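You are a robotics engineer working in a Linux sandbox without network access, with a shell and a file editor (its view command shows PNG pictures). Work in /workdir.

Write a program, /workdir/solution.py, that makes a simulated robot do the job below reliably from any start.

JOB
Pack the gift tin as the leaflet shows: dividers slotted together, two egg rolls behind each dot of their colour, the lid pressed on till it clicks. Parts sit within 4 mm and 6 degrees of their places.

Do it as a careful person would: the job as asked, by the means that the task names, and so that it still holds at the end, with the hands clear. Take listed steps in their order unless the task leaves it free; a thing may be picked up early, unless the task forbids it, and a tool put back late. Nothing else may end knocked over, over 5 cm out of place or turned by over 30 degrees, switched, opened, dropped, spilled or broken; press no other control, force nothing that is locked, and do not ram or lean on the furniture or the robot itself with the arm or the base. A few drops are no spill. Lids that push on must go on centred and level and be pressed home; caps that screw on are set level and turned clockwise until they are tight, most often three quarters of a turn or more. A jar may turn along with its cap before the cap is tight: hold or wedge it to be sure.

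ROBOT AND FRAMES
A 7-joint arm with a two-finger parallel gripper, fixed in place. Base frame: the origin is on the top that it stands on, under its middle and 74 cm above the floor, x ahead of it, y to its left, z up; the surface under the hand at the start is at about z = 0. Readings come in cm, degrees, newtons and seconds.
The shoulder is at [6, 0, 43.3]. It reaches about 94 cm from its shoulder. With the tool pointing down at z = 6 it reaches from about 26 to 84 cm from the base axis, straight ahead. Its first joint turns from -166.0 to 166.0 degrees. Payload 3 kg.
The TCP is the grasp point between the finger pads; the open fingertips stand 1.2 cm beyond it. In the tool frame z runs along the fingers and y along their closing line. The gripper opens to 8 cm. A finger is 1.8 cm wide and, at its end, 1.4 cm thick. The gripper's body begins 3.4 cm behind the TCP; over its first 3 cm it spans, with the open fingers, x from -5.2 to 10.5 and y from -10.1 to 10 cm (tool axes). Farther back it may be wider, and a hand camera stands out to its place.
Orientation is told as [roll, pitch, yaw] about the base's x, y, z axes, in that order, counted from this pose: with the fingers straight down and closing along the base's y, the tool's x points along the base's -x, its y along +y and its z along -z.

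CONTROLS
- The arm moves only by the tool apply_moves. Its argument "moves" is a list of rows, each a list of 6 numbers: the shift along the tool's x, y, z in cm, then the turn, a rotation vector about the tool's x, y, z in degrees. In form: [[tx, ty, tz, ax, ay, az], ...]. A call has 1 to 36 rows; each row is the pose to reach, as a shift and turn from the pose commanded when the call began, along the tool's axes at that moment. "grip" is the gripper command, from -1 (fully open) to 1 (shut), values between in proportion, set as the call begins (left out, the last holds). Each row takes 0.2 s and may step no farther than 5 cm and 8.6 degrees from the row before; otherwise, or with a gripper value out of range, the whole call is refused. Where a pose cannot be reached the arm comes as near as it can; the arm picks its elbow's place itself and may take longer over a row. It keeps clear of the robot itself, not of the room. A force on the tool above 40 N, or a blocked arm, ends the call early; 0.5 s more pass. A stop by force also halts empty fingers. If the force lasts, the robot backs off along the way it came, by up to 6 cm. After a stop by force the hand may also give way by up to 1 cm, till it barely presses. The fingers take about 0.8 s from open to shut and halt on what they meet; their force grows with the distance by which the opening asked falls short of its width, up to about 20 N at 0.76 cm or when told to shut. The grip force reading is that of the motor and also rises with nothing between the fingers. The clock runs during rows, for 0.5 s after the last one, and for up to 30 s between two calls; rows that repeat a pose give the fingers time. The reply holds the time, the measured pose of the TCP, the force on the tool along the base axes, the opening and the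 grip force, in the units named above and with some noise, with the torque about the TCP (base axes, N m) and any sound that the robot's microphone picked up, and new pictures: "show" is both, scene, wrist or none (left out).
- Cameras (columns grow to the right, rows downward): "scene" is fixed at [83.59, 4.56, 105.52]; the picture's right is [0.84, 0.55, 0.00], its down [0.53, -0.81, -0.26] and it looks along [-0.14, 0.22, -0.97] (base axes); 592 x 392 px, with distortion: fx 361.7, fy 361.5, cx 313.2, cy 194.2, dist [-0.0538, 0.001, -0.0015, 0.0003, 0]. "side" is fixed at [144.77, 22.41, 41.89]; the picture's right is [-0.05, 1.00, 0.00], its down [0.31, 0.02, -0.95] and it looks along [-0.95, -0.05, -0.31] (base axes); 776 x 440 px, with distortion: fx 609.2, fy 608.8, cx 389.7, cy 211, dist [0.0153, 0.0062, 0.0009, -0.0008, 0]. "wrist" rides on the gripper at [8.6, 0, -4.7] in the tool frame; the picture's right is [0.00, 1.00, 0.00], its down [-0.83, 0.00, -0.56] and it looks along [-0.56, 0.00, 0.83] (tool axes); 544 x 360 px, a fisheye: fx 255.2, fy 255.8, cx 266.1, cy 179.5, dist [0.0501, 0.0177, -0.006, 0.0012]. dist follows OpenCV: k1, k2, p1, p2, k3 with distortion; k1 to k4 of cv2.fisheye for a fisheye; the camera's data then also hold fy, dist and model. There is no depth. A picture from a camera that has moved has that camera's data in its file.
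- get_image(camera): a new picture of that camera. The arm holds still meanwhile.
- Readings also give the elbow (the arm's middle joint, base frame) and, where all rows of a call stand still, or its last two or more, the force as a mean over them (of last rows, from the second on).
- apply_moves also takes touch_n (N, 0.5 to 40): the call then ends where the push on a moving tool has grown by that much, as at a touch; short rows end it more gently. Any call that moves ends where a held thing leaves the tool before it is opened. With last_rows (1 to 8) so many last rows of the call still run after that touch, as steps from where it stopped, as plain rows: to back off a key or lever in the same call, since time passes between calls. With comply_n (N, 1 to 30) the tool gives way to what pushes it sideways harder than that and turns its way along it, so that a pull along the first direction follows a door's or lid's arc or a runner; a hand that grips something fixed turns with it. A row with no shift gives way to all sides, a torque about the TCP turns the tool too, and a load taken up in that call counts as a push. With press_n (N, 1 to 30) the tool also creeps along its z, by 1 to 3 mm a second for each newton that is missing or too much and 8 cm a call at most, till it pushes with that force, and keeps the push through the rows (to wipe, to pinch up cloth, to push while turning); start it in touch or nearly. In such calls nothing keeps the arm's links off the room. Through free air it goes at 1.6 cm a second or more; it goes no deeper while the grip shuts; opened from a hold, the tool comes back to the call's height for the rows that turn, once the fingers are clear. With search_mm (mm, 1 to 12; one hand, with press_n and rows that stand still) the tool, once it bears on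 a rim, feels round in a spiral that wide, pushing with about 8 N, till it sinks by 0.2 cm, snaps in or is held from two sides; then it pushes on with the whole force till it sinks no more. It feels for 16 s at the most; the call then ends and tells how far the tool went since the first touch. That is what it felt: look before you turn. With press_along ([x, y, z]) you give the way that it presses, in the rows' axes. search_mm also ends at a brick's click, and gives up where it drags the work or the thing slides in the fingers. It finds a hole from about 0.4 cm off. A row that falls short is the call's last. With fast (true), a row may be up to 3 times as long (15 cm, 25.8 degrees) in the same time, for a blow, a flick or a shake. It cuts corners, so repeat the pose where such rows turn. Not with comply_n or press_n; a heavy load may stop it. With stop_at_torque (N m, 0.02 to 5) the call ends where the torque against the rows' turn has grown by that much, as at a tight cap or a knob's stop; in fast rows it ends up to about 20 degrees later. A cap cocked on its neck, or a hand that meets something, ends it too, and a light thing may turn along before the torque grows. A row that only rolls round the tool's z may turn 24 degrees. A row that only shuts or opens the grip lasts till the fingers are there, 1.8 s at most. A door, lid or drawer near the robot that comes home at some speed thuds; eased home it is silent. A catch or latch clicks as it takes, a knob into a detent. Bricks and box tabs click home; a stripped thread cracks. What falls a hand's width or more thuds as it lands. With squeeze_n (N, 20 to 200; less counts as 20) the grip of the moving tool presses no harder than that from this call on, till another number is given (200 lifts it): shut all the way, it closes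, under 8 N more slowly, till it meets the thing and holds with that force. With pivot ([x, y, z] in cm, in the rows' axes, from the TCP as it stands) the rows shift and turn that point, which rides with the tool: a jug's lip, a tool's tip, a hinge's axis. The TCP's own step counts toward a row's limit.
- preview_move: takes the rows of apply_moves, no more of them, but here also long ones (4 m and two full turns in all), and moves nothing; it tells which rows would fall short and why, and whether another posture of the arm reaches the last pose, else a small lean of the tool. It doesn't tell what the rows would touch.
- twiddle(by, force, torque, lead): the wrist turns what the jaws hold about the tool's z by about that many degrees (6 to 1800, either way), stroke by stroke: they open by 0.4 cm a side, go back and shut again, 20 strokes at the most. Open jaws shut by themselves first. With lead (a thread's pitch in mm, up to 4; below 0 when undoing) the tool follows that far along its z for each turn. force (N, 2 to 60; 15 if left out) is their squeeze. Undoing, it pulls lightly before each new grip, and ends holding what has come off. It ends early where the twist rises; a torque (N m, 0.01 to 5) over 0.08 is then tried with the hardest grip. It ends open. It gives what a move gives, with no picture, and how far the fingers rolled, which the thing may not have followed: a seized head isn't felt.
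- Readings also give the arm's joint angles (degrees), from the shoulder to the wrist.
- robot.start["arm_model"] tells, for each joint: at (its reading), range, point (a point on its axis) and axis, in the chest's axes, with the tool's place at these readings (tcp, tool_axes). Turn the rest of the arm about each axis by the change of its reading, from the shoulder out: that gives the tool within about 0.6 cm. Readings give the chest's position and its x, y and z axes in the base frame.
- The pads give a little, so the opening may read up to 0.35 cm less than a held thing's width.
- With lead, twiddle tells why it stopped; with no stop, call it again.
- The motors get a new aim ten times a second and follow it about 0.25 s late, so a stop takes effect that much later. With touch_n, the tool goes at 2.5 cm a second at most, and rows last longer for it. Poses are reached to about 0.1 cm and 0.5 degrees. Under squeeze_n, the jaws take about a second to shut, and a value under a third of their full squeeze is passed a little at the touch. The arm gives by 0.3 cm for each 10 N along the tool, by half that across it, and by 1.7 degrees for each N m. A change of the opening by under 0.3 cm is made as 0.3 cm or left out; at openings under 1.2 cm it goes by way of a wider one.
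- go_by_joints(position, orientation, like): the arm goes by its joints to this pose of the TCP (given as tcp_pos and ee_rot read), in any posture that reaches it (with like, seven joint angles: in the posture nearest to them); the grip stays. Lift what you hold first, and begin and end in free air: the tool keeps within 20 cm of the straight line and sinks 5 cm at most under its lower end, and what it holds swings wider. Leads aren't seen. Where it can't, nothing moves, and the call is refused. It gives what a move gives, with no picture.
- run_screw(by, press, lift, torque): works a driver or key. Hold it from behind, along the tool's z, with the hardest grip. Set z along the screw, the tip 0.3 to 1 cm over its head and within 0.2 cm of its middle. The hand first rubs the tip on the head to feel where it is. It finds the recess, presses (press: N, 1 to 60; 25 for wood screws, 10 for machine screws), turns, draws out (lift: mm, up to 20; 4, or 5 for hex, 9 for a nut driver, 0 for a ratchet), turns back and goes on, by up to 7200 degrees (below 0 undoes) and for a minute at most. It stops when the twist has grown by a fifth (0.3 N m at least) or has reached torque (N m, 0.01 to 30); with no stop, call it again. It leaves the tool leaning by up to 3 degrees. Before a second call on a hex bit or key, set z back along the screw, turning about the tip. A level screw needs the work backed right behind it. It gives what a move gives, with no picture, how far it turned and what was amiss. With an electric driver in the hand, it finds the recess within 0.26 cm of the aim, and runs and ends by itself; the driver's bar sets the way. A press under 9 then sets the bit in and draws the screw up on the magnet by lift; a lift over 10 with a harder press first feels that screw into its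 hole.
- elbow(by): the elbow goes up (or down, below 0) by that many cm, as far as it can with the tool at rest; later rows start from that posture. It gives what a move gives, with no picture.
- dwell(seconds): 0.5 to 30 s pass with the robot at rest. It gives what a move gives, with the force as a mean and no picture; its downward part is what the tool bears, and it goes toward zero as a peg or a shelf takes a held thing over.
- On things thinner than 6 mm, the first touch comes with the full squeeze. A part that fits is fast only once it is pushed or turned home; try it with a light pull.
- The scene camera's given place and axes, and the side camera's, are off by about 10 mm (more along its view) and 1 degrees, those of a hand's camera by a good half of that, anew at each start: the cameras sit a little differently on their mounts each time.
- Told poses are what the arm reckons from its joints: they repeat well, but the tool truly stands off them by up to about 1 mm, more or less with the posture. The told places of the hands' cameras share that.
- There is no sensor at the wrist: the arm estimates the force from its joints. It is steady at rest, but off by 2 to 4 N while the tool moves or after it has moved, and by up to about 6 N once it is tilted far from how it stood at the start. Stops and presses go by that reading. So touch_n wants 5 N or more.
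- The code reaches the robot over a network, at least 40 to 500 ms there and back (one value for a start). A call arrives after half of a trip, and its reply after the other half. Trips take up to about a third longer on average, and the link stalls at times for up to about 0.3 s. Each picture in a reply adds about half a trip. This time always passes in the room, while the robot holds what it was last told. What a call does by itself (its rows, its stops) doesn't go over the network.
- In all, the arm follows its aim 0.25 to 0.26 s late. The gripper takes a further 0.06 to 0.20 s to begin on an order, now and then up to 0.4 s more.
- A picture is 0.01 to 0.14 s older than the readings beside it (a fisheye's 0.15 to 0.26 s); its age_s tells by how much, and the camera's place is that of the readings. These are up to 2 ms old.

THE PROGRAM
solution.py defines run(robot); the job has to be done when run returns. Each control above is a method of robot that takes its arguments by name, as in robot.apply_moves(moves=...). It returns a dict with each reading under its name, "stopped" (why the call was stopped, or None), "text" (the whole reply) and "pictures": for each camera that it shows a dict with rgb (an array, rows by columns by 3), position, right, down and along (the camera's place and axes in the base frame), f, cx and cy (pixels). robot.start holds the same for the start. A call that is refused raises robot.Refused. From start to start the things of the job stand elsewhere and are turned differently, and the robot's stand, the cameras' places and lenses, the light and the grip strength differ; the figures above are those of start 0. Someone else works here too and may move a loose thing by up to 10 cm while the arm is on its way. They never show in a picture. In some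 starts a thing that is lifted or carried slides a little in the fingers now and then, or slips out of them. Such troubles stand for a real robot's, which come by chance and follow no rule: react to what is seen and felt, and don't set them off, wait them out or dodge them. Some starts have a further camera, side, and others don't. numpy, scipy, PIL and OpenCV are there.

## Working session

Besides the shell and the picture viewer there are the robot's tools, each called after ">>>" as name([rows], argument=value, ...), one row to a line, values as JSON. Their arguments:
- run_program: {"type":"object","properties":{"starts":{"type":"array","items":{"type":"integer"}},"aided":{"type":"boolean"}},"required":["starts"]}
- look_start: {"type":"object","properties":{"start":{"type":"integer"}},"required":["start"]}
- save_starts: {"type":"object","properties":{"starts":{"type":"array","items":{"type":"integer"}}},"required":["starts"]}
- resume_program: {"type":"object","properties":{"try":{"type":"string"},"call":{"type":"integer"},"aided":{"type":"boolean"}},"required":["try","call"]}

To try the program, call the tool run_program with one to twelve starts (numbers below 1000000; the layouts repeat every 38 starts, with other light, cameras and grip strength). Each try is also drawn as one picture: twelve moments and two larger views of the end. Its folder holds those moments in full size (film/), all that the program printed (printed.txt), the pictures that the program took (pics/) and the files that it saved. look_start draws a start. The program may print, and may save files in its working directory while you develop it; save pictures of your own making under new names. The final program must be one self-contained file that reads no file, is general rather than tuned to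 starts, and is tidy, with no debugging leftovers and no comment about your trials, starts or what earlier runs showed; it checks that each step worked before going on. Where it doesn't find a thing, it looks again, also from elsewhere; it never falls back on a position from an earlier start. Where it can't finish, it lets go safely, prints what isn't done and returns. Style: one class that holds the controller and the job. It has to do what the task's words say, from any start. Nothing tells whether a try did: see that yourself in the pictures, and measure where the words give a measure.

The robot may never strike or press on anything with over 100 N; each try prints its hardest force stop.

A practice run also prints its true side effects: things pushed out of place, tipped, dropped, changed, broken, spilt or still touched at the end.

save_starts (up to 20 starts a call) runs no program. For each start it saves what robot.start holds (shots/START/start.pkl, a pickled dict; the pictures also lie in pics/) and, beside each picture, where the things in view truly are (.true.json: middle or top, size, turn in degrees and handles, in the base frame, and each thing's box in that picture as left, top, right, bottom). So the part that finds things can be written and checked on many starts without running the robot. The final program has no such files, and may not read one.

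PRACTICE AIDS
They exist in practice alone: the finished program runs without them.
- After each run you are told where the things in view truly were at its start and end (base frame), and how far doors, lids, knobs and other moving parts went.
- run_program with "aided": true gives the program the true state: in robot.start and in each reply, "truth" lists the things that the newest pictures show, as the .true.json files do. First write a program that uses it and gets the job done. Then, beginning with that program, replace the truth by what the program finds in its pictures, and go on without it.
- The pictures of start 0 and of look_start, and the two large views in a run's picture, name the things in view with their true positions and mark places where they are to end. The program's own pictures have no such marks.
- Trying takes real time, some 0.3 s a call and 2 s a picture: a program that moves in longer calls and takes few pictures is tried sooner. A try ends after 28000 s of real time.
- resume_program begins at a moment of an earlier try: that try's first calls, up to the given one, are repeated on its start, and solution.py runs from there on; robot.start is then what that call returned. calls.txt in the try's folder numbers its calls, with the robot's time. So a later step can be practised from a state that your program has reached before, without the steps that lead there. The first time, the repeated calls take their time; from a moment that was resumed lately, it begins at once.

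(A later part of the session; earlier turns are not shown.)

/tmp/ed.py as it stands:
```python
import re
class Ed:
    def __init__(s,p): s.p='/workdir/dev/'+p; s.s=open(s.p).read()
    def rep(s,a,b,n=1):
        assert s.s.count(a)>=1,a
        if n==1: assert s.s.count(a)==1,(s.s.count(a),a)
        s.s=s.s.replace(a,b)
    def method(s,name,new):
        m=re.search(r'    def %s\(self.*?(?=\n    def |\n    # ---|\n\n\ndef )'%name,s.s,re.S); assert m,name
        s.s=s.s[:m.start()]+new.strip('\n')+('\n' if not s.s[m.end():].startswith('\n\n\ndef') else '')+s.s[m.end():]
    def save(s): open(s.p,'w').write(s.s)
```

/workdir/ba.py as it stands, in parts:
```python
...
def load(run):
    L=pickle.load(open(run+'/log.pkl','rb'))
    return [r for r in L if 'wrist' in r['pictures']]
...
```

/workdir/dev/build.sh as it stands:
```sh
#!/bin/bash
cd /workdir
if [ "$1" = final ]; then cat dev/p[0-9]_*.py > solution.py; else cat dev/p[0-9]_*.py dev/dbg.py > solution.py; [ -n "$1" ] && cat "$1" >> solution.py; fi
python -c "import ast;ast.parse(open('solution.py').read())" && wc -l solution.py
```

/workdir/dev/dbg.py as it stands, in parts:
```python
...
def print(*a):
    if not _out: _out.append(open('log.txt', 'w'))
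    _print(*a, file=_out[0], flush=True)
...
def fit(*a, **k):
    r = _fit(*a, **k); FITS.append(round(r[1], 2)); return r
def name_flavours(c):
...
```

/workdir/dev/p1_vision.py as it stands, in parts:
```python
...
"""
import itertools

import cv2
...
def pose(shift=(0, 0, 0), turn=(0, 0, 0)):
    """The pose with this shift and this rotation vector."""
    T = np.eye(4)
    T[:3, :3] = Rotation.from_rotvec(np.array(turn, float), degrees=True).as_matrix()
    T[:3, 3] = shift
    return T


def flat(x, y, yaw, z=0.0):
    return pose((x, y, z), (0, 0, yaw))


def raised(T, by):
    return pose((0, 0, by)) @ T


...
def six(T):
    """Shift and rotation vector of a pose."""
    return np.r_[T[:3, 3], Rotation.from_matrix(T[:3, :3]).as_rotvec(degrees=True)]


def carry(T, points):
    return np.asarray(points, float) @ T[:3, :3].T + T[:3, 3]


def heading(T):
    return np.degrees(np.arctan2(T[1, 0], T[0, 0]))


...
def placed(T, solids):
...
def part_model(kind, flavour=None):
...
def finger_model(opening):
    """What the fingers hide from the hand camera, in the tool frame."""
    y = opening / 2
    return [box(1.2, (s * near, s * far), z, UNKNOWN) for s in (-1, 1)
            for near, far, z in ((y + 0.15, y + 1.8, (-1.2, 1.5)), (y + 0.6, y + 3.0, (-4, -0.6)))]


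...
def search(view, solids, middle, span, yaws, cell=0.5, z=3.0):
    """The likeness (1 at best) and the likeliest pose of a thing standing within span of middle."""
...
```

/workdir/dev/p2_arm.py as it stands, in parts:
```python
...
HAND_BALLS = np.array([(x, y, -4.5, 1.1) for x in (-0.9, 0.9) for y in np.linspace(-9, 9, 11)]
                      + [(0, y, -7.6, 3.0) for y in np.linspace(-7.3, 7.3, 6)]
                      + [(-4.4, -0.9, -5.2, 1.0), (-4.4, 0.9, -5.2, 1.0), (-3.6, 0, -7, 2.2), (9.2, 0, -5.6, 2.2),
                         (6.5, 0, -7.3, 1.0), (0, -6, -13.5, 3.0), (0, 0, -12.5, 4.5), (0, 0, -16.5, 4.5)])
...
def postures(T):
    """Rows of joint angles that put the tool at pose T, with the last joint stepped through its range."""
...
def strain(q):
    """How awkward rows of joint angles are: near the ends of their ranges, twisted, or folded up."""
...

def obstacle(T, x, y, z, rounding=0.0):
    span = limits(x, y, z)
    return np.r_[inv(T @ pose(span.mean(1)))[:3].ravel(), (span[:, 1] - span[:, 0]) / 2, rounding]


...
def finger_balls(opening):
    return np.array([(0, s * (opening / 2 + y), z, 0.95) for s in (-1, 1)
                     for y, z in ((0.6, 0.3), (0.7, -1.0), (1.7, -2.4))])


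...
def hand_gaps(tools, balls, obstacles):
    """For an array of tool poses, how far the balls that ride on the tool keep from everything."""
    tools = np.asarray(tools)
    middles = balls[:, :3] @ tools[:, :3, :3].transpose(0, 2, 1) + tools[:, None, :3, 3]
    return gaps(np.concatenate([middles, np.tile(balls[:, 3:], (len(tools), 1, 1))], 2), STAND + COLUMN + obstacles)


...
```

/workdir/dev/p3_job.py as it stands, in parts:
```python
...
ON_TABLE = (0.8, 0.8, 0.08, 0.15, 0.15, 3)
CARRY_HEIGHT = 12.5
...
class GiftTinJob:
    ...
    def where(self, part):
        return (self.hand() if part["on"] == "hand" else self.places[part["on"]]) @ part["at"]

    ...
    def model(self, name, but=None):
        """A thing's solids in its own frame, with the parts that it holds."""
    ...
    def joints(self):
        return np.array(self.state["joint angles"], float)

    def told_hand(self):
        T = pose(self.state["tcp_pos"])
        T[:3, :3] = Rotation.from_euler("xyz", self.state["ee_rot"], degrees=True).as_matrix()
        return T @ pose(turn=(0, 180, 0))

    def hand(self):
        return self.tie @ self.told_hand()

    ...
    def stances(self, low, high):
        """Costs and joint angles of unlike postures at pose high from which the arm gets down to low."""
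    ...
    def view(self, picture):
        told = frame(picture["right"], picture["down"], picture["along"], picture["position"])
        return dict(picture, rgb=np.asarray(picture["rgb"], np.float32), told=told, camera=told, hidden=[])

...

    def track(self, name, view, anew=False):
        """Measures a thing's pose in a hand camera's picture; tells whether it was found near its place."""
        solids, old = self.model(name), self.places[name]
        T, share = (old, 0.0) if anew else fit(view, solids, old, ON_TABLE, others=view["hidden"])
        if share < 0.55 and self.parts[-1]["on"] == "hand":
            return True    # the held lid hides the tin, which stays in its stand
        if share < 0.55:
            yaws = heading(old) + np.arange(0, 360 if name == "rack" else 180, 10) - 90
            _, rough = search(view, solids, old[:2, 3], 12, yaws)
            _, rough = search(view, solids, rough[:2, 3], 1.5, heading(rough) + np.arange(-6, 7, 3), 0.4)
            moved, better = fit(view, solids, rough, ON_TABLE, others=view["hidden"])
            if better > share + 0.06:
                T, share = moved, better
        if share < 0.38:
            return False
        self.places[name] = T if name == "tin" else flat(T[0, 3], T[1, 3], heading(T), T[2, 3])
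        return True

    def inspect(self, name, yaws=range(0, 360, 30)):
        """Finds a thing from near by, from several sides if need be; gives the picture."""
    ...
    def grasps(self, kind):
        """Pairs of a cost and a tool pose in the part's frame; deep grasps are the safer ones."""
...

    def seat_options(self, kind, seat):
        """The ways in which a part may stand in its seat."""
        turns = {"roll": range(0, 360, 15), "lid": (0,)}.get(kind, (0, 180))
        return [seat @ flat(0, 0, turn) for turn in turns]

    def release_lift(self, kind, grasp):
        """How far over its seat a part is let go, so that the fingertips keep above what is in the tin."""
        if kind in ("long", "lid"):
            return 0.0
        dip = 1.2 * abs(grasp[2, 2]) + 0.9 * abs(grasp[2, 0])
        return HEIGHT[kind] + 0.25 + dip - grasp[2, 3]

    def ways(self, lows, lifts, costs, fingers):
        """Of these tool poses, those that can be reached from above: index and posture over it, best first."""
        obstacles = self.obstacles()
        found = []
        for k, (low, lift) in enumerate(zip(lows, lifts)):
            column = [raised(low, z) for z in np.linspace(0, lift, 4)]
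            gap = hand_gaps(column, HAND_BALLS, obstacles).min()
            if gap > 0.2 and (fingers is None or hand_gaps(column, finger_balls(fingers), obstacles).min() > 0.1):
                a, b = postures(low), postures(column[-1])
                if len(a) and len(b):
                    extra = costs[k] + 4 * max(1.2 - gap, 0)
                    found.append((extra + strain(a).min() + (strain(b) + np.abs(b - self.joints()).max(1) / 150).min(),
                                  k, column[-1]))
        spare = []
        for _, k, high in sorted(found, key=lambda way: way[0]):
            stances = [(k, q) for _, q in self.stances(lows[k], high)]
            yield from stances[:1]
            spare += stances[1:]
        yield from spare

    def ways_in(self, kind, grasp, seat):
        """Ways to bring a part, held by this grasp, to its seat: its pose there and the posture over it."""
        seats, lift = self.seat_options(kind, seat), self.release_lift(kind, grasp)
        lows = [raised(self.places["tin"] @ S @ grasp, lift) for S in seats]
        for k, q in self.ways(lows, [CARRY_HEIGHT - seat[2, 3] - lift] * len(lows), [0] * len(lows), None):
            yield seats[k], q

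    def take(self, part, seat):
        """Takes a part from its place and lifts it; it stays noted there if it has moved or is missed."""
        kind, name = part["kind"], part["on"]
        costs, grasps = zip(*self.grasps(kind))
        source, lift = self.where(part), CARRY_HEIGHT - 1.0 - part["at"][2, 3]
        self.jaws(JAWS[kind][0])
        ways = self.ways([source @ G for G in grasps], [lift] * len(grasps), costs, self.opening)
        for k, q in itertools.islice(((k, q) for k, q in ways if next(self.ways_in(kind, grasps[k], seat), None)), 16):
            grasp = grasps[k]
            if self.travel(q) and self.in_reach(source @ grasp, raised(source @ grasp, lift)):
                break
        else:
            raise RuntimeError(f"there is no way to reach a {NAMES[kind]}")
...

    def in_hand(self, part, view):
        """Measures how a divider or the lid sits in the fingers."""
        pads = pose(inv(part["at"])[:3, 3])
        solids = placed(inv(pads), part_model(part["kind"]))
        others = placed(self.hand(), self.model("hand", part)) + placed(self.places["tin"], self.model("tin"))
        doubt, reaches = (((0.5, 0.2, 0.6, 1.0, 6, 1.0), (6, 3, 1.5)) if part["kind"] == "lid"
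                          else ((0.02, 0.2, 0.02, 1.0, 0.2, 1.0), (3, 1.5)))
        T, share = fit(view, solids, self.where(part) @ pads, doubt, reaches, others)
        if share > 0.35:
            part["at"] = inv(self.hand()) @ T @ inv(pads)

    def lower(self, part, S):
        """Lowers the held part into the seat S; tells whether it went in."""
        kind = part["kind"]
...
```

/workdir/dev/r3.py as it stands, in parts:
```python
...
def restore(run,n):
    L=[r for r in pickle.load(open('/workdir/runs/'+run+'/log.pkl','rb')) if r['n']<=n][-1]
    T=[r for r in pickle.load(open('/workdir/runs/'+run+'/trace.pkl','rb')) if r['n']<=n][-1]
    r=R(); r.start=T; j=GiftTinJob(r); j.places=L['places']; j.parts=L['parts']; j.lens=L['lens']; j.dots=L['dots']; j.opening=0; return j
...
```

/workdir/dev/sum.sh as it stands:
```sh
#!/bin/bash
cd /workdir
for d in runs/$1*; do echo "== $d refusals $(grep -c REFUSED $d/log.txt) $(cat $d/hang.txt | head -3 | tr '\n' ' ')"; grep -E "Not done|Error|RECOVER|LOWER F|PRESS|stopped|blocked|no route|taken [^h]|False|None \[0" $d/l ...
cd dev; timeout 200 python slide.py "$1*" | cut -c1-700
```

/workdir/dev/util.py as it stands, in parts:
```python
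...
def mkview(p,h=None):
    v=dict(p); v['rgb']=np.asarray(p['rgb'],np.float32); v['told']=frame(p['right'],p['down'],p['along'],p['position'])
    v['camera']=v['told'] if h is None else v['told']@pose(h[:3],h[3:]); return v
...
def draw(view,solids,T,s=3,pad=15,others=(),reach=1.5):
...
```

```bash
cd /workdir; dev/sum.sh 027; for s in 30 27; do echo == $s; tail -14 runs/027_start$s/log.txt | cut -c1-240; done; echo; tail -12 runs/027_start16/log.txt | cut -c1-240; tail -12 runs/027_start31/log.txt | cut -c1-240
```

```text
== runs/027_start11 refusals 0 
== runs/027_start16 refusals 5 
  #565 apply t822 [ 0.02 -0.06  5.21 -0.   -0.   -0.  ] p[26.93 37.11 11.87] F[-0.3  0.4  4.8] w0.00/16.2 stopped in row 22: the force on the tool changed by as much as w
== runs/027_start27 refusals 37 
  #62 apply t121 [-0.44 -0.07  2.6   0.    0.   -0.  ] p[30.88 -6.92  7.76] F[0.  0.6 0.1] w0.17/21.1 stopped in row 8: the force on the tool changed by as much as was as
Not done, as there is no way to bring a roll to the tin. Still to be packed: strawberry roll, green tea roll, plain roll, black sesame roll, cocoa roll, cocoa roll, black
== runs/027_start30 refusals 4 
  #41 apply t89 [ 0.01 -0.02  2.63 -0.   -0.    0.  ] p[47.93 21.81  7.77] F[0.8 1.8 1.9] w0.14/30.5 stopped in row 8: the force on the tool changed by as much as was ask
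  #343 apply t515 [0 0 0 0 0 0] p[78.76 20.4   7.77] F[0.1 1.1 0.4] w1.84/1.1 stopped in row 1: the held thing left the tool; the commanded pose is now the measured one  
  #552 apply t792 [-0.01 -0.02  1.48 -0.    0.    0.  ] p[47.98 21.68 10.97] F[1.8 0.8 1.9] w5.87/17.9 stopped in row 2: the force on the tool changed by as much as was a
[#552 t792] LOWER FAILED
  #558 apply t802 [-0.42  0.01  1.45 -0.    0.   -0.  ] p[48.87 21.75 10.88] F[ 1.7 -0.5  3.7] w5.87/18.0 stopped in row 3: the force on the tool changed by as much as wa
[#558 t802] LOWER FAILED
  #565 apply t812 [-0.74  0.06  1.41  0.    0.    0.  ] p[49.93 21.77 10.47] F[-0.9  0.8  0.4] w5.87/17.8 stopped in row 4: the force on the tool changed by as much as wa
[#565 t812] LOWER FAILED
  #570 apply t818 [-1.92 -0.03  2.41  0.    0.   -0.  ] p[49.   21.71 13.58] F[ 2.3  1.2 -0.2] w5.87/17.8 stopped in row 2: the force on the tool changed by as much as wa
== runs/027_start31 refusals 1 
  #44 apply t106 [-0.81 -0.03  2.5  -0.    0.    0.  ] p[47.95 21.76  7.63] F[3.  2.1 1.4] w0.17/29.0 stopped in row 8: the force on the tool changed by as much as was as
  #284 apply t444 [0 0 0 0 0 0] p[70.28 24.43  7.77] F[ 2.   1.3 -0.4] w1.84/1.3 stopped in row 1: the held thing left the tool; the commanded pose is now the measured on
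  #587 apply t838 [-0.   -0.04  5.17  0.   -0.   -0.  ] p[47.95 21.88 11.84] F[1.  0.9 4.8] w0.00/9.2 stopped in row 22: the force on the tool changed by as much as was a
027_start11 516 #60 short div apply z11 d[-0.   0.   0.4] w0.14/34.1  | #203 plain egg apply z18 d[-0.1 -0.   0.3] w1.91/0.4  | #298 cocoa egg go_by z20 d[-0.  -0.1  0.3] w1.88/0.7 
027_start16 521 
027_start27 241 #293 plain egg go_by z19 d[-0.  -0.   0.3] w1.88/1.0  | #295 plain egg apply z8 d[-0.  -0.  -0.3] w1.88/0.9 
027_start30 546 #459 strawberr apply z17 d[ 0.  -0.1  0.2] w1.91/0.5  | #551 gift tin  apply z11 d[-0.   0.1  0.3] w5.87/17.9  | #557 gift tin  apply z11 d[-0.2 -0.   0.2] w5.87/17.4  | #565 gift tin  apply z10 d[-0.3  0.   0.1] w5.87/17.8 stopped in row 4: the force on
027_start31 546 #215 plain egg go_by z20 d[-0.  -0.   0.3] w1.90/0.5 
== 30
[#567 t814] in_hand [0.72] [-0.56  0.03  0.33  0.44  8.83 -0.09] | before true-belief [ 2.73  0.12 -0.26] dyaw 0.0 tilt 9(0.3) | after true-belief [ 3.01  0.11 -0.11] dyaw 0.1 tilt 9(9.2)
  #570 apply t818 [-1.92 -0.03  2.41  0.    0.   -0.  ] p[49.   21.71 13.58] F[ 2.3  1.2 -0.2] w5.87/17.8 stopped in row 2: the force on the tool changed by as much as was asked; the commanded pos  
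[#570 t818] LOWER FAILED
[#572 t820] track tin  True [0.0] [ 0. -0.  0.  0. -0.  0.]
[#572 t820] in_hand [0.73] [ 0.02  0.03 -0.01  0.38 -0.32 -0.02] | before true-belief [ 2.99  0.04 -0.1 ] dyaw -0.1 tilt 1(0.4) | after true-belief [ 2.98  0.03 -0.1 ] dyaw -0.1 tilt 1(0.4)
  #577 apply t826 [-1.73 -0.08  2.31 -0.    0.    0.  ] p[50.55 21.77 12.7 ] F[-1.   1.2  0.4] w5.87/18.1 stopped in row 5: the force on the tool changed by as much as was asked; the commanded pos  
[#577 t826] LOWER FAILED
[#579 t828] track tin  True [0.0] [ 0. -0.  0.  0. -0.  0.]
[#579 t828] in_hand [0.73] [ 0.    0.02  0.    0.27  0.01 -0.01] | before true-belief [ 3.02  0.05 -0.15] dyaw -0.1 tilt 1(0.5) | after true-belief [ 3.02  0.04 -0.15] dyaw -0.1 tilt 1(0.6)
  #581 apply t832 [-1.78 -0.09  2.31 -0.    0.   -0.  ] p[48.58 21.71 12.73] F[-0.5  1.5  2.4] w5.87/17.7 stopped in row 5: the force on the tool changed by as much as was asked; the commanded pos  
[#581 t832] LOWER FAILED
  #587 apply t846 [-0.02 -0.   11.49 -0.   -0.   -0.  ] p[19.22 32.2   7.33] F[ 0.1 -0.3 -0.3] w5.87/18.0 stopped in row 16: the force on the tool changed by as much as was asked; the commanded po  
Not done, as a lid does not go into its place. Still to be packed: lid.
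[#589 t848] END
== 27
  #271 REFUSED go_by_joints it found no way there; nothing [-134.   62.  119.  166.  -56.   70. -116.] [-119.   48.   89.  167.  -79.   49. -137.]
  #272 REFUSED go_by_joints it found no way there; nothing [-134.   62.  119.  166.  -56.   70. -116.] [-127.   55.  104.  166.  -67.   59. -127.]
  #276 REFUSED go_by_joints it found no way there; nothing [-134.   62.  119.  166.  -56.   70. -116.] [-119.   48.   89.  167.  -79.   49. -152.]
  #277 REFUSED go_by_joints it found no way there; nothing [-134.   62.  119.  166.  -56.   70. -116.] [-127.   55.  104.  166.  -67.   59. -134.]
  #281 REFUSED go_by_joints it found no way there; nothing [-134.   62.  119.  166.  -56.   70. -116.] [-119.   48.   89.  167.  -79.   49.  -32.]
  #282 REFUSED go_by_joints it found no way there; nothing [-134.   62.  119.  166.  -56.   70. -116.] [-127.   55.  104.  166.  -67.   59.  -74.]
  #284 REFUSED go_by_joints it found no way there; nothing [-129.   60.  111.  166.  -62.   66.  -94.] [-119.   48.   89.  167.  -79.   49.  -32.]
  #285 REFUSED go_by_joints it found no way there; nothing [-129.   60.  111.  166.  -62.   66.  -94.] [-124.   54.  100.  166.  -71.   57.  -63.]
  #286 REFUSED go_by_joints it found no way there; nothing [-129.   60.  111.  166.  -62.   66.  -94.] [-127.   57.  105.  166.  -66.   62.  -79.]
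  #287 REFUSED go_by_joints it found no way there; nothing [-129.   60.  111.  166.  -62.   66.  -94.] [-119.   48.   89.  167.  -79.   49.  -17.]
  #288 REFUSED go_by_joints it found no way there; nothing [-129.   60.  111.  166.  -62.   66.  -94.] [-124.   54.  100.  166.  -71.   57.  -56.]
  #289 REFUSED go_by_joints it found no way there; nothing [-129.   60.  111.  166.  -62.   66.  -94.] [-127.   57.  105.  166.  -66.   62.  -75.]
Not done, as there is no way to bring a roll to the tin. Still to be packed: strawberry roll, green tea roll, plain roll, black sesame roll, cocoa roll, cocoa roll, black sesame roll, strawberry roll, plain roll, green tea roll, lid.
[#297 t430] END

[#537 t776] track lid anew True [0.88] [2.52 0.82 0.   0.   0.   1.36]
[#537 t776] leaflet [0.46] [ 0.03 -0.55  0.04  0.02 -0.01  0.1 ]
[#537 t776] TAKE lid None [44.47 62.3   0.  ]
[#541 t783] track lid  True [0.88] [ 0.06  0.    0.05  0.    0.   -0.1 ]
[#548 t795] taken hand w 5.88 21.5 tilt -0 [ 0.03 -0.    2.92] [ 50.  55.  11.  78. -12.  48. -23.]
[#552 t801] track tin  True [0.44] [-0.  0. -0. -0. -0.  0.]
[#552 t801] in_hand [0.83] [ 0.03 -0.04  0.    0.01  0.04 -0.03] | before true-belief [ 0.03  0.06 -0.04] dyaw 0.5 tilt 0(0.3) | after true-belief [-0.    0.1  -0.04] dyaw 0.6 tilt 0(0.3)
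  #558 apply t810 [0 0 0 0 0 0] p[26.97 37.12  9.15] F[ 0.8  0.6 -1.6] w7.96/0.0  snap 
[#563 t815] track tin  True [0.77] [-0.06  0.05  0.11 -0.03 -0.03 -0.07]
  #565 apply t822 [ 0.02 -0.06  5.21 -0.   -0.   -0.  ] p[26.93 37.11 11.87] F[-0.3  0.4  4.8] w0.00/16.2 stopped in row 22: the force on the tool changed by as much as was asked; the commanded po  
[#566 t823] press True z 11.87 true-belief [ 0.06  0.03 -0.05] dyaw 0.4 tilt 0(0.3)
[#567 t825] END
[#559 t794] track lid anew True [0.94] [ 0.69 -0.77  0.02  0.    0.    0.84]
[#559 t794] leaflet [0.47] [ 0.  0. -0.  0.  0. -0.]
[#559 t794] TAKE lid None [22.34 36.49  0.02]
[#563 t800] track lid  True [0.82] [-0.05 -0.    0.02  0.    0.    0.01]
[#570 t811] taken hand w 5.88 19.5 tilt 0 [-0.03  0.    2.9 ] [ 85.  16. -14. 154.  22.  11.  35.]
[#574 t816] track tin  True [0.3] [ 0.  0.  0. -0. -0.  0.]
[#574 t816] in_hand [0.72] [-0.09  0.06 -0.02 -0.03  0.16  0.36] | before true-belief [-0.    0.08 -0.03] dyaw 0.4 tilt 0(0.3) | after true-belief [ 0.08  0.02 -0.01] dyaw 0.1 tilt 0(0.1)
  #580 apply t824 [0 0 0 0 0 0] p[48.03 21.63  9.11] F[ 1.5  0.2 -0.2] w7.96/0.1  snap 
[#585 t831] track tin  True [0.77] [ 0.1  -0.05  0.09  0.02  0.03  0.01]
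  #587 apply t838 [-0.   -0.04  5.17  0.   -0.   -0.  ] p[47.95 21.88 11.84] F[1.  0.9 4.8] w0.00/9.2 stopped in row 22: the force on the tool changed by as much as was asked; the commanded po  
[#588 t839] press True z 11.84 true-belief [-0.03  0.1  -0.01] dyaw 0.2 tilt 0(0.2)
[#589 t841] END
```

```bash
cd /workdir; tail -30 runs/027_start30/log.txt | head -17 | cut -c1-260; python - <<'E'
import pickle,numpy as np
np.set_printoptions(precision=2,suppress=True,linewidth=200)
for r in pickle.load(open('runs/027_start30/trace.pkl','rb')):
    if 545<=r['n']<=566:
        tr=[t for t in r.get('truth',[]) if 'lid' in t['name']]
        t=tr[0] if tr else None
        print(r['n'],r['name'][:5],np.array(r['tcp_pos']),np.array(r['ee_rot']).round(1),np.array(r['force']),np.array(r['torque']),r['grip_width'],(r['stopped'] or '')[:30],t and (t['centre'],t['yaw'],t['tilt']))
E
tail -5 runs/027_start11/log.txt | cut -c1-200; grep -n "TAKE roll" -A12 runs/027_start27/log.txt | cut -c1-200 | head -24
```

```text
[#533 t763] TAKE lid None [19.15 32.29  0.01]
[#537 t768] track lid  True [0.63] [ 0.09 -0.04  0.05  0.    0.   -0.11]
[#544 t781] taken hand w 5.87 17.7 tilt -0 [ 0.04 -0.    2.89] [ 40.  13.  19. 161. -35.   7. -54.]
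[#548 t786] track tin  True [0.05] [ 0. -0.  0.  0. -0.  0.]
[#548 t786] in_hand [0.63] [ 0.05 -0.03 -0.03 -0.26  0.36 -0.18] | before true-belief [ 1.36  0.13 -0.09] dyaw 0.1 tilt 0(0.6) | after true-belief [ 1.29  0.16 -0.05] dyaw 0.3 tilt 0(1.0)
  #552 apply t792 [-0.01 -0.02  1.48 -0.    0.    0.  ] p[47.98 21.68 10.97] F[1.8 0.8 1.9] w5.87/17.9 stopped in row 2: the force on the tool changed by as much as was asked; the commanded pos  
[#552 t792] LOWER FAILED
[#554 t795] track tin  True [0.24] [ 0. -0.  0.  0. -0.  0.]
[#554 t795] in_hand [0.49] [-1.5  -0.01  0.36 -0.13 14.02 -0.04] | before true-belief [ 1.11  0.15 -0.29] dyaw -0.0 tilt 14(0.5) | after true-belief [ 2.16  0.16 -0.06] dyaw -0.0 tilt 14(14.5)
  #558 apply t802 [-0.42  0.01  1.45 -0.    0.   -0.  ] p[48.87 21.75 10.88] F[ 1.7 -0.5  3.7] w5.87/18.0 stopped in row 3: the force on the tool changed by as much as was asked; the commanded pos  
[#558 t802] LOWER FAILED
[#560 t804] track tin  True [0.05] [ 0. -0.  0.  0. -0.  0.]
[#560 t804] in_hand [0.71] [-1.28  0.03  0.58  0.59 15.59  0.1 ] | before true-belief [ 2.    0.17 -0.31] dyaw 0.1 tilt 16(0.5) | after true-belief [ 2.82  0.15 -0.05] dyaw -0.1 tilt 16(16.1)
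  #565 apply t812 [-0.74  0.06  1.41  0.    0.    0.  ] p[49.93 21.77 10.47] F[-0.9  0.8  0.4] w5.87/17.8 stopped in row 4: the force on the tool changed by as much as was asked; the commanded pos  
[#565 t812] LOWER FAILED
[#567 t814] track tin  True [0.0] [ 0. -0.  0.  0. -0.  0.]
[#567 t814] in_hand [0.72] [-0.56  0.03  0.33  0.44  8.83 -0.09] | before true-belief [ 2.73  0.12 -0.26] dyaw 0.0 tilt 9(0.3) | after true-belief [ 3.01  0.11 -0.11] dyaw 0.1 tilt 9(9.2)
545 go_by [55.2  25.33 20.42] [  0.1  -0.6 179.8] [ 0.8  1.5 -1.8] [-0.28  0.4  -0.15] 5.87  ([56.5, 25.4, 19.7], 0.0, 0)
546 go_by [48.1  21.64 15.46] [  0.1  -0.6 179.8] [ 0.9  0.1 -1.5] [ 0.17  0.12 -0.1 ] 5.87  ([49.5, 21.7, 14.7], 0.0, 0)
548 apply [48.07 21.6  15.42] [  0.1  -0.6 179.8] [ 0.8 -0.1 -1.2] [ 0.18  0.1  -0.05] 5.87  ([49.4, 21.7, 14.6], 0.0, 0)
549 apply [47.96 21.77 13.97] [  -0.4   -0.1 -179.8] [ 0.6 -1.  -0.4] [0.2  0.13 0.06] 5.87  ([49.3, 21.8, 13.2], 0.0, 0)
550 apply [47.98 21.74 13.96] [  -0.4   -0.2 -179.8] [ 0.3 -0.8 -0.2] [0.21 0.09 0.11] 5.87  ([49.3, 21.8, 13.2], 0.0, 0)
551 apply [48.01 21.68 11.14] [  -0.4   -0.4 -179.8] [2.6 0.  2.7] [-0.09  0.42  0.21] 5.87  ([49.2, 21.7, 10.1], 0.0, 13)
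552 apply [47.98 21.68 10.97] [  -0.4   -0.4 -179.8] [1.8 0.8 1.9] [-0.07  0.26  0.17] 5.87 stopped in row 2: the force on ([49.2, 21.7, 9.9], 0.0, 14)
553 apply [47.93 21.64 15.45] [  -0.4   -0.2 -179.8] [ 0.   0.  -0.3] [-0.04  0.07 -0.16] 5.87  ([49.1, 21.7, 14.4], 0.0, 14)
554 apply [47.93 21.64 15.44] [  -0.4   -0.2 -179.8] [ 0.   0.  -0.4] [-0.03  0.07 -0.16] 5.87  ([49.1, 21.7, 14.4], 0.0, 14)
555 apply [48.82 21.8  13.92] [  -0.6   14.1 -179.9] [ 0.6 -0.7  0.4] [0.09 0.17 0.06] 5.87  ([50.2, 21.9, 13.2], 0.0, 1)
556 apply [48.73 21.75 13.81] [  -0.5   14.  -179.9] [ 1.2 -0.5  0.2] [-0.01  0.17  0.08] 5.87  ([50.1, 21.8, 13.1], 0.0, 1)
557 apply [48.85 21.75 11.07] [  -0.5   13.8 -179.9] [2.7 0.  3.7] [-0.23  0.43  0.27] 5.87  ([50.1, 21.8, 10.1], 0.0, 14)
558 apply [48.87 21.75 10.88] [  -0.4   13.7 -179.9] [ 1.7 -0.5  3.7] [-0.13  0.43 -0.05] 5.87 stopped in row 3: the force on ([50.1, 21.8, 9.9], 0.0, 16)
559 apply [48.83 21.69 15.39] [  -0.4   13.8 -180. ] [ 0.8  1.5 -1.4] [-0.14  0.11 -0.18] 5.87  ([50.0, 21.8, 14.4], 0.0, 16)
560 apply [48.83 21.7  15.38] [  -0.5   13.8 -180. ] [ 0.8  1.5 -1.4] [-0.15  0.11 -0.19] 5.87  ([50.0, 21.8, 14.4], 0.0, 16)
561 apply [49.85 21.78 13.75] [   0.6   29.6 -179.5] [ 0.2 -0.1  0.9] [-0.09  0.26  0.15] 5.87  ([51.2, 21.8, 13.1], 0.0, 0)
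562 apply [50.   21.74 13.81] [   0.6   29.5 -179.6] [0.  0.1 0.3] [-0.08  0.1  -0.06] 5.87  ([51.4, 21.8, 13.1], 0.0, 0)
563 apply [49.95 21.7  13.7 ] [   0.6   29.5 -179.6] [0.1 0.4 0.3] [-0.01  0.07 -0.11] 5.87  ([51.3, 21.8, 13.0], 0.0, 0)
564 apply [49.9  21.81 11.05] [   0.5   29.3 -179.6] [0.5 1.  4.5] [-0.07  0.33 -0.02] 5.87  ([51.3, 21.8, 10.3], 0.0, 3)
565 apply [49.93 21.77 10.47] [   0.6   29.6 -179.6] [-0.9  0.8  0.4] [ 0.07 -0.1  -0.06] 5.87 stopped in row 4: the force on ([51.2, 21.8, 9.6], 0.0, 9)
566 apply [49.84 21.75 15.43] [   0.6   29.6 -179.5] [ 1.9  2.3 -0.8] [-0.17  0.12 -0.19] 5.87  ([51.2, 21.8, 14.6], 0.0, 9)
[#541 t774] in_hand [0.94] [-0.01 -0.06  0.01  0.59  0.4  -0.09] | before true-belief [ 0.01  0.01 -0.06] dyaw -0.1 tilt 0(0.2) | after true-belief [ 0.01  0.08 -0.07] dyaw -0.1 tilt 0(0.9)
[#552 t791] track tin  True [0.78] [-0.04  0.01  0.07  0.03 -0.1  -0.48]
  #554 apply t797 [ 0.01  0.04  5.2   0.    0.   -0.  ] p[26.79 37.02 11.69] F[-3.  -8.3 27.2] w0.00/25.8  snap 
[#555 t799] press True z 11.69 true-belief [ 0.04  0.07 -0.11] dyaw 0.5 tilt 0(0.3)
[#556 t800] END
67:[#225 t358] TAKE roll plain [ 19.67 -34.22   0.84]
68-[#229 t363] track block  True [0.74] [-0.03  0.03  0.03  0.    0.   -0.07]
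69-[#242 t378] grip 2.20/0.1 1.93/1.0 1.93/0.1 1.93/0.2 1.93/0.5 2.73/0.1 2.12/0.0 1.88/1.1
70-[#247 t384] taken hand w 1.88 1.0 tilt -0 [0.02 0.   7.06] [ -72.    4.    4.  162.    0.   15. -162.]
71-  #251 REFUSED go_by_joints it found no way there; nothing [-134.   62.  119.  166.  -56.   70. -116.] [-119.   48.   89.  167.  -79.   49. -107.]
72-  #252 REFUSED go_by_joints it found no way there; nothing [-134.   62.  119.  166.  -56.   70. -116.] [-127.   55.  104.  166.  -67.   59. -112.]
73-  #256 REFUSED go_by_joints it found no way there; nothing [-134.   62.  119.  166.  -56.   70. -116.] [-119.   48.   89.  167.  -79.   49.  -92.]
74-  #257 REFUSED go_by_joints it found no way there; nothing [-134.   62.  119.  166.  -56.   70. -116.] [-127.   55.  104.  166.  -67.   59. -104.]
75-  #261 REFUSED go_by_joints it found no way there; nothing [-134.   62.  119.  166.  -56.   70. -116.] [-119.   48.   89.  167.  -79.   49. -122.]
76-  #262 REFUSED go_by_joints it found no way there; nothing [-134.   62.  119.  166.  -56.   70. -116.] [-127.   55.  104.  166.  -67.   59. -119.]
77-  #266 REFUSED go_by_joints it found no way there; nothing [-134.   62.  119.  166.  -56.   70. -116.] [-119.   48.   89.  167.  -79.   49.  -77.]
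78-  #267 REFUSED go_by_joints it found no way there; nothing [-134.   62.  119.  166.  -56.   70. -116.] [-127.   55.  104.  166.  -67.   59.  -97.]
79-  #271 REFUSED go_by_joints it found no way there; nothing [-134.   62.  119.  166.  -56.   70. -116.] [-119.   48.   89.  167.  -79.   49. -137.]
```

```bash
cd /workdir/dev; grep -E "lid" ../runs/027_start30/log.txt | head -5 | cut -c1-250; python - <<'E'
from r3 import *
from PIL import Image
L=pickle.load(open('/workdir/runs/027_start30/log.pkl','rb'))
ims=[]
for r in L:
    if r['n'] in (533,537,548):
        j=restore('027_start30',r['n']); v=mkview(r['pic']); v['camera']=v['told']@r['lens']
        T=flat(19.2,32.25,-33) if r['n']<540 else j.where(j.parts[-1])
        hid=placed(r['hand'],finger_model(r['state']['grip_width']))
        ims.append(draw(v,part_model('lid'),T,s=2,pad=500,others=hid))
        if r['n']<540:
            for dx in (0,0.5,1,1.3,1.6,2,2.6):
                G=T@flat(dx,0,0); F,sh=fit(v,part_model('lid'),G,ON_TABLE,others=hid); print(r['n'],dx,six(inv(T)@F),round(sh,2))
            print(search(v,part_model('lid'),(19,32),12,np.arange(-90,90,10)))
Image.fromarray(np.vstack([np.hstack(ims[:2]),np.hstack([ims[2],ims[2]*0])])).resize((1632,1080)).save('/workdir/v/a.png')
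E
```

```text
[#1 t0] spot radial {'block': [72.0, 20.0, 146.0], 'rack': [23.0, 9.0, -4.0], 'tin': [47.0, 22.0, 0.0], 'leaflet': [51.0, 44.0, 4.0], 'lid': [19.0, 31.0, 146.0]} 17s
[#533 t763] track lid anew True [0.57] [ 0.81 -0.9   0.01  0.    0.    1.08]
[#533 t763] TAKE lid None [19.15 32.29  0.01]
[#537 t768] track lid  True [0.63] [ 0.09 -0.04  0.05  0.    0.   -0.11]
Not done, as a lid does not go into its place. Still to be packed: lid.
533 0 [-0.05  0.    0.01  0.01 -0.    0.04] 0.57
533 0.5 [ 1.38  0.    0.02  0.01  0.   -0.  ] 0.81
533 1 [ 1.38  0.    0.02  0.01  0.   -0.  ] 0.81
533 1.3 [ 1.38  0.    0.02  0.01 -0.   -0.  ] 0.81
533 1.6 [ 1.38  0.    0.02  0.01 -0.   -0.  ] 0.81
533 2 [ 1.38  0.    0.02  0.01 -0.   -0.01] 0.81
533 2.6 [2.84 0.   0.01 0.01 0.   0.03] 0.59
(0.7017271518707275, array([[ 0.87,  0.5 ,  0.  , 19.  ],
       [-0.5 ,  0.87, -0.  , 32.5 ],
       [-0.  ,  0.  ,  1.  ,  0.  ],
       [ 0.  ,  0.  ,  0.  ,  1.  ]]))
537 0 [ 0.03 -0.04  0.05 -0.   -0.   -0.03] 0.63
537 0.5 [ 0.3  -0.04  0.05 -0.    0.   -0.03] 0.63
537 1 [ 1.43 -0.04  0.04 -0.   -0.02 -0.03] 0.94
537 1.3 [ 1.43 -0.04  0.04 -0.   -0.02 -0.03] 0.94
537 1.6 [ 1.43 -0.04  0.04 -0.   -0.02 -0.03] 0.94
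537 2 [ 1.43 -0.04  0.04 -0.   -0.02 -0.03] 0.94
537 2.6 [ 2.91 -0.04  0.05 -0.    0.01 -0.02] 0.77
(0.7903108596801758, array([[ 0.87,  0.5 ,  0.  , 20.5 ],
       [-0.5 ,  0.87, -0.  , 31.5 ],
       [-0.  ,  0.  ,  1.  ,  0.  ],
       [ 0.  ,  0.  ,  0.  ,  1.  ]]))
```

View /workdir/v/a.png

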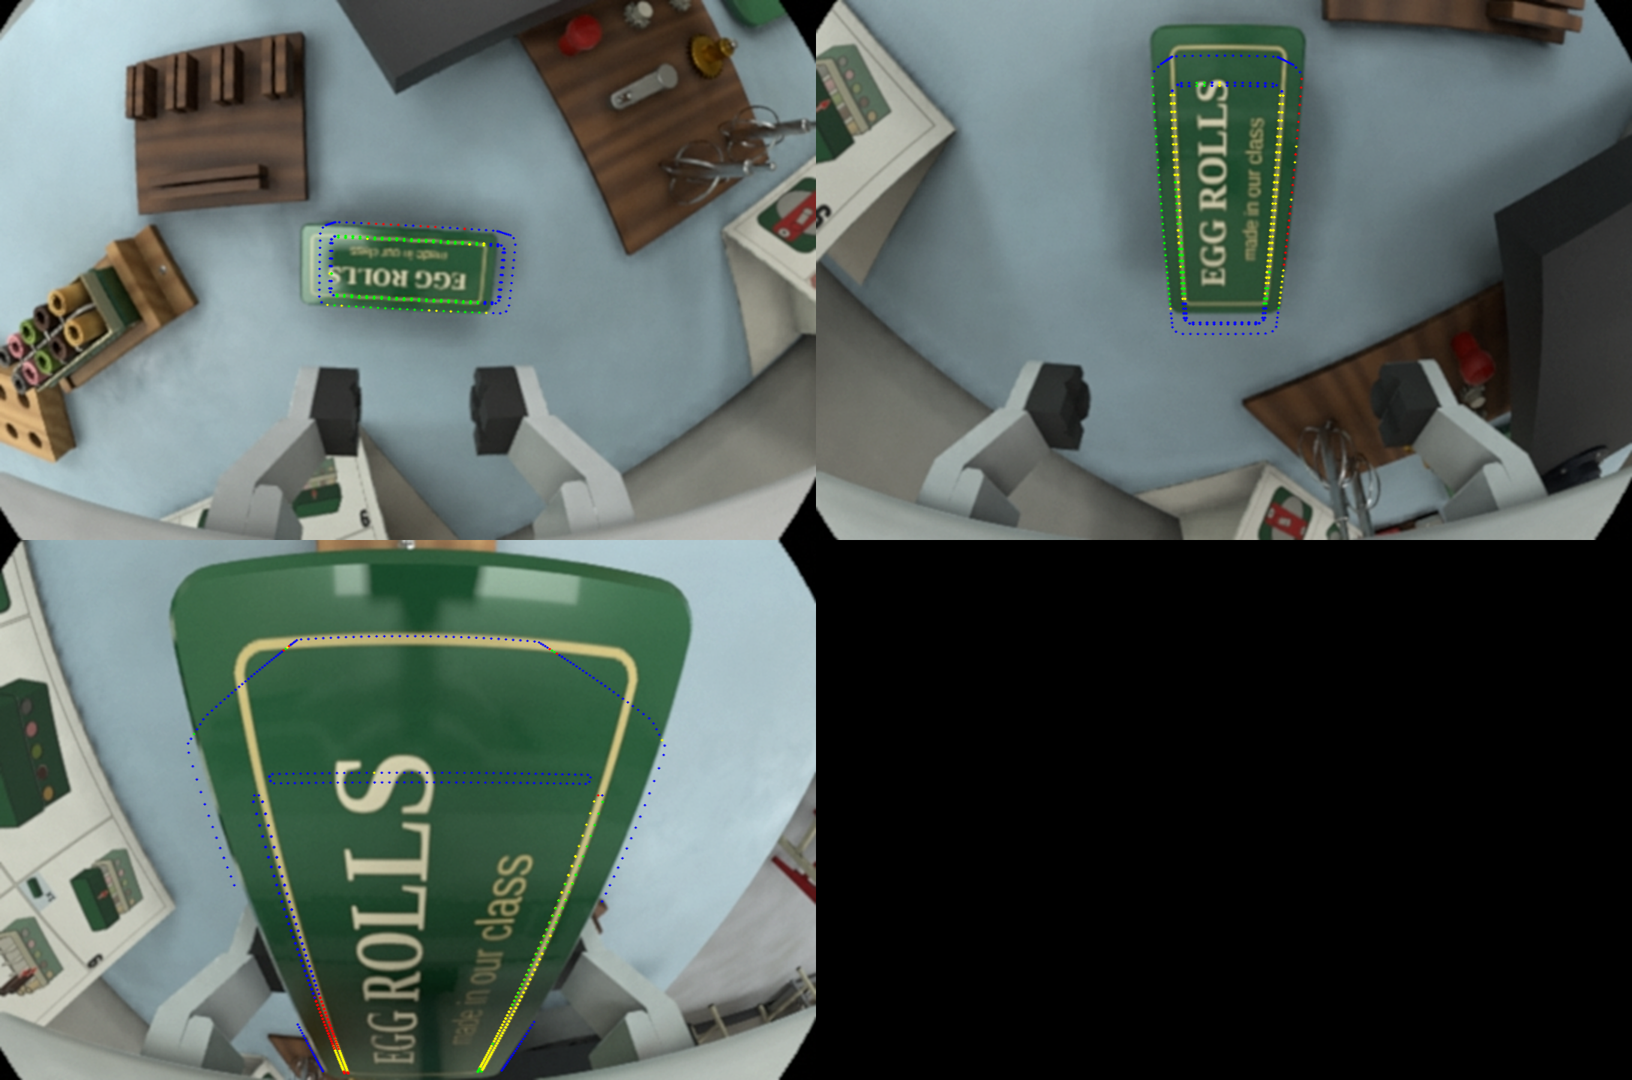

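```bash
cd /tmp; cat > e2.py <<'E'
from ed import Ed
e=Ed('p1_vision.py')
e.rep('import itertools\n','import functools\nimport itertools\n')
e.s=e.s.rstrip('\n')+'''


def best_fit(view, solids, guess, shifts, *settings, **options):
    """The best of the fits that begin at these shifts from guess; near ones are preferred."""
    fits = [fit(view, solids, guess @ pose(shift), *settings, **options) for shift in shifts]
    return max(fits, key=lambda found: found[1] - 0.02 * norm((found[0] - guess)[:3, 3]))


'''
e.save()
e=Ed('p2_arm.py')
e.rep('''def obstacle(T''','''@functools.lru_cache(4096)
def least_strain(entries):
    """How awkward the arm is at best with the tool at the pose that has these entries."""
    q = postures(np.reshape(entries, (4, 4)))
    return strain(q).min() if len(q) else np.inf


def obstacle(T''')
e.save()
e=Ed('p3_job.py')
e.method('track','''    def track(self, name, view, anew=False):
        """Measures a thing's pose in a hand camera's picture; tells whether it was found near its place."""
        solids, old = self.model(name), self.places[name]
        shifts = [(x, 0, 0) for x in (np.arange(-3, 4) * 0.8 if name == "lid" else (0,))]
        T, share = (old, 0.0) if anew else best_fit(view, solids, old, shifts, ON_TABLE, others=view["hidden"])
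        if share < 0.55 and self.parts[-1]["on"] == "hand":
            return True    # the held lid hides the tin, which stays in its stand
        if share < 0.55 or name == "lid":
            yaws = heading(old) + np.arange(0, 360 if name == "rack" else 180, 10) - 90
            _, rough = search(view, solids, old[:2, 3], 12, yaws)
            _, rough = search(view, solids, rough[:2, 3], 1.5, heading(rough) + np.arange(-6, 7, 3), 0.4)
            moved, better = best_fit(view, solids, rough, shifts, ON_TABLE, others=view["hidden"])
            if better > share + 0.06:
                T, share = moved, better
        if share < 0.38:
            return False
        self.places[name] = T if name == "tin" else flat(T[0, 3], T[1, 3], heading(T), T[2, 3])
        return True
''')
e.method('in_hand','''    def in_hand(self, part, view):
        """Measures how a divider or the lid sits in the fingers."""
        pads = pose(inv(part["at"])[:3, 3])
        solids, guess = placed(inv(pads), part_model(part["kind"])), self.where(part) @ pads
        others = placed(self.hand(), self.model("hand", part)) + placed(self.places["tin"], self.model("tin"))
        if part["kind"] == "lid":
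            slides = itertools.product(np.arange(-4, 5) * 0.35, (0,), np.arange(-5, 2) * 0.35)
            T, share = best_fit(view, solids, guess, slides, (0.5, 0.2, 0.6, 1.0, 6, 1.0), (12, 6, 3, 1.5), others)
        else:
            T, share = fit(view, solids, guess, (0.02, 0.2, 0.02, 1.0, 0.2, 1.0), (3, 1.5), others)
        if share > 0.35:
            part["at"] = inv(self.hand()) @ T @ inv(pads)
''')
e.method('seat_options','''    def releases(self, kind, grasp, seat):
        """The ways in which a part may stand in its seat, the tool's poses for letting go, and the way down to them."""
        turns = {"roll": range(0, 360, 15), "lid": (0,)}.get(kind, (0, 180))
        seats, lift = [seat @ flat(0, 0, turn) for turn in turns], self.release_lift(kind, grasp)
        return seats, raised(self.places["tin"] @ seats @ grasp, lift), CARRY_HEIGHT - seat[2, 3] - lift
''')
e.method('ways','''    def ways(self, lows, lifts, costs, fingers):
        """Of these tool poses, those that can be reached from above: index and posture over it.
        The best come first, but postures like one that was offered before come last."""
        obstacles = self.obstacles()
        found = []
        for k, (low, lift) in enumerate(zip(lows, lifts)):
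            column = [raised(low, z) for z in np.linspace(0, lift, 4)]
            gap = hand_gaps(column, HAND_BALLS, obstacles).min()
            if gap > 0.2 and (fingers is None or hand_gaps(column, finger_balls(fingers), obstacles).min() > 0.1):
                a, b = postures(low), postures(column[-1])
                if len(a) and len(b) and np.isfinite(costs[k]):
                    extra = costs[k] + 4 * max(1.2 - gap, 0)
                    found.append((extra + strain(a).min() + (strain(b) + np.abs(b - self.joints()).max(1) / 150).min(),
                                  k, column[-1]))
        offered, spare = [], []
        for _, k, high in sorted(found, key=lambda way: way[0]):
            for n, (_, q) in enumerate(self.stances(lows[k], high)):
                if n or any(np.abs(q - other)[:6].max() < 5 and abs(q - other)[6] < 50 for other in offered):
                    spare.append((k, q))
                else:
                    offered.append(q)
                    yield k, q
        yield from spare
''')
e.method('ways_in','''    def ways_in(self, kind, grasp, seat):
        """Ways to bring a part, held by this grasp, to its seat: its pose there and the posture over it."""
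        seats, lows, way_down = self.releases(kind, grasp, seat)
        for k, q in self.ways(lows, [way_down] * len(lows), [0] * len(lows), None):
            yield seats[k], q

    def onward_cost(self, kind, grasp, seat):
        """How awkward it is at best to bring a part, held by this grasp, to its seat."""
        _, lows, way_down = self.releases(kind, grasp, seat)
        return min(sum(least_strain(tuple(T.round(3).ravel())) for T in pair) for pair in zip(lows, raised(lows, way_down)))
''')
e.rep('''        costs, grasps = zip(*self.grasps(kind))
''','''        costs, grasps = zip(*[(cost + self.onward_cost(kind, G, seat), G) for cost, G in self.grasps(kind)])
''')
e.save()
E
python e2.py; cd /workdir/dev; cat > t12.py <<'E'
from r3 import *
import glob
rng=np.random.default_rng(0)
for f in sorted(glob.glob('/workdir/runs/02[3-9]*/log.pkl')):
    run=f.split('/')[-2]; L=pickle.load(open(f,'rb'))
    for r in L:
        P=r['parts'][-1]
        if P['on']!='hand': continue
        tr=[t for t in r['truth'] if 'lid' in t['name']]
        if not tr: continue
        out=[]
        for sh,ro in (((0,0,0),0),((0.6,0,0.2),0),((-1,0,0.9),0),((0,0,1.5),0),((0.1,0,0.5),10)):
            j=restore(run,r['n']); j.tie=r['hand']@inv(j.told_hand()); v=mkview(r['pic']); v['camera']=v['told']@r['lens']; P=j.parts[-1]
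            pads=pose(inv(P['at'])[:3,3]); P['at']=P['at']@pads@pose(sh,(0,ro,0))@inv(pads)
            t=time.time(); j.in_hand(P,v); W=j.where(P)
            out.append('%s t%.0f'%(((tr[0]['centre']-carry(W,(0,0,2.175)))@W[:3,:3]).round(1),np.degrees(np.arccos(min(1,W[2,2])))))
        print(run,r['n'],'tilt',tr[0]['tilt'],*out,'%.1fs'%(time.time()-t),flush=True)
        if run!='027_start30': break
E
timeout 500 python t12.py
```

```text
023_start21 515 tilt 0 [-0.1  0.1 -0.1] t0 [-0.1  0.1 -0.1] t0 [-0.1  0.1 -0.1] t0 [-0.1  0.1 -0.1] t0 [-0.1  0.1 -0.1] t0 9.7s
023_start3 442 tilt 0 [ 0.1  0.1 -0. ] t0 [ 0.1  0.1 -0. ] t0 [ 0.1  0.1 -0. ] t0 [ 0.1  0.1 -0. ] t0 [ 0.1  0.1 -0. ] t0 9.1s
026_start11 531 tilt 1 [ 0.1  0.1 -0. ] t1 [ 0.1  0.1 -0. ] t1 [ 0.1  0.1 -0. ] t1 [ 0.1  0.1 -0. ] t1 [ 0.1  0.1 -0. ] t1 17.9s
027_start11 541 tilt 0 [ 0.   0.1 -0.1] t1 [ 0.   0.1 -0.1] t1 [ 0.   0.1 -0.1] t1 [ 0.   0.1 -0.1] t1 [ 0.   0.1 -0.1] t1 16.3s
027_start16 552 tilt 0 [-0.   0.1 -0. ] t0 [-0.   0.1 -0. ] t0 [-0.   0.1 -0. ] t0 [-0.   0.1 -0. ] t0 [-0.   0.1 -0. ] t0 9.1s
027_start30 548 tilt 0 [-0.1  0.2 -0.1] t1 [-0.1  0.2 -0.1] t1 [ 1.6  0.2 -0.1] t1 [-0.1  0.2 -0.1] t1 [-0.1  0.2 -0.1] t1 9.5s
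027_start30 554 tilt 14 [-0.1  0.2 -0.1] t15 [-0.1  0.2 -0.1] t15 [ 0.8  0.2 -0.1] t15 [-0.1  0.2 -0.1] t15 [-0.1  0.2 -0.1] t15 9.3s
027_start30 560 tilt 16 [ 1.3  0.1 -0.1] t16 [-0.1  0.1 -0.1] t16 [ 1.9  0.1 -0.1] t16 [ 1.3  0.1 -0.1] t16 [ 0.8  0.1 -0.1] t16 8.7s
027_start30 567 tilt 9 [ 1.6  0.1 -0.1] t9 [-0.   0.1 -0.1] t9 [ 3.6  0.1 -0.1] t9 [ 1.4  0.1 -0.1] t9 [ 1.6  0.1 -0.1] t9 8.4s
```

```bash
cd /tmp; cat > e3.py <<'E'
from ed import Ed
e=Ed('p3_job.py')
e.rep('itertools.product(np.arange(-4, 5) * 0.35, (0,), np.arange(-5, 2) * 0.35)','itertools.product(np.arange(-3, 4) * 0.45, (0,), np.arange(-4, 1) * 0.45)')
e.save()
E
python e3.py; cd /workdir; sed -i 's/^    r = _fit(\*a, \*\*k); FITS.append(round(r\[1\], 2)); return r/    r = _fit(*a, **k); FITS.append(round(r[1], 2)); FITS[:] = FITS if len(FITS) < 4 else [max(FITS)]; return r/' dev/dbg.py; dev/build.sh; cd dev; timeout 300 python t12.py | head -6
```

```text
1355 solution.py
023_start21 515 tilt 0 [-0.1  0.1 -0.1] t0 [-0.1  0.1 -0.1] t0 [-0.1  0.1 -0.1] t0 [-0.1  0.1 -0.1] t0 [-0.1  0.1 -0.1] t0 5.4s
023_start3 442 tilt 0 [ 0.1  0.1 -0. ] t0 [ 0.1  0.1 -0. ] t0 [ 0.1  0.1 -0. ] t0 [ 0.1  0.1 -0. ] t0 [ 0.1  0.1 -0. ] t0 5.0s
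026_start11 531 tilt 1 [ 0.1  0.1 -0. ] t1 [ 0.1  0.1 -0. ] t1 [ 0.1  0.1 -0. ] t1 [ 0.1  0.1 -0. ] t1 [ 0.1  0.1 -0. ] t1 8.4s
027_start11 541 tilt 0 [ 0.   0.1 -0.1] t1 [ 0.   0.1 -0.1] t1 [ 0.   0.1 -0.1] t1 [ 0.   0.1 -0.1] t1 [ 0.   0.1 -0.1] t1 8.1s
027_start16 552 tilt 0 [-0.   0.1 -0. ] t0 [-0.   0.1 -0. ] t0 [-0.   0.1 -0. ] t0 [-0.   0.1 -0. ] t0 [-0.   0.1 -0. ] t0 4.5s
027_start30 548 tilt 0 [-0.1  0.2 -0.1] t1 [-0.1  0.2 -0.1] t1 [ 1.6  0.2 -0.1] t1 [-0.1  0.2 -0.1] t1 [-0.1  0.2 -0.1] t1 4.9s
Traceback (most recent call last):
  File "/workdir/dev/t12.py", line 17, in <module>
    print(run,r['n'],'tilt',tr[0]['tilt'],*out,'%.1fs'%(time.time()-t),flush=True)
    ~~~~~^^^^^^^^^^^^^^^^^^^^^^^^^^^^^^^^^^^^^^^^^^^^^^^^^^^^^^^^^^^^^^^^^^^^^^^^^
BrokenPipeError: [Errno 32] Broken pipe
Exception ignored on flushing sys.stdout:
BrokenPipeError: [Errno 32] Broken pipe
```

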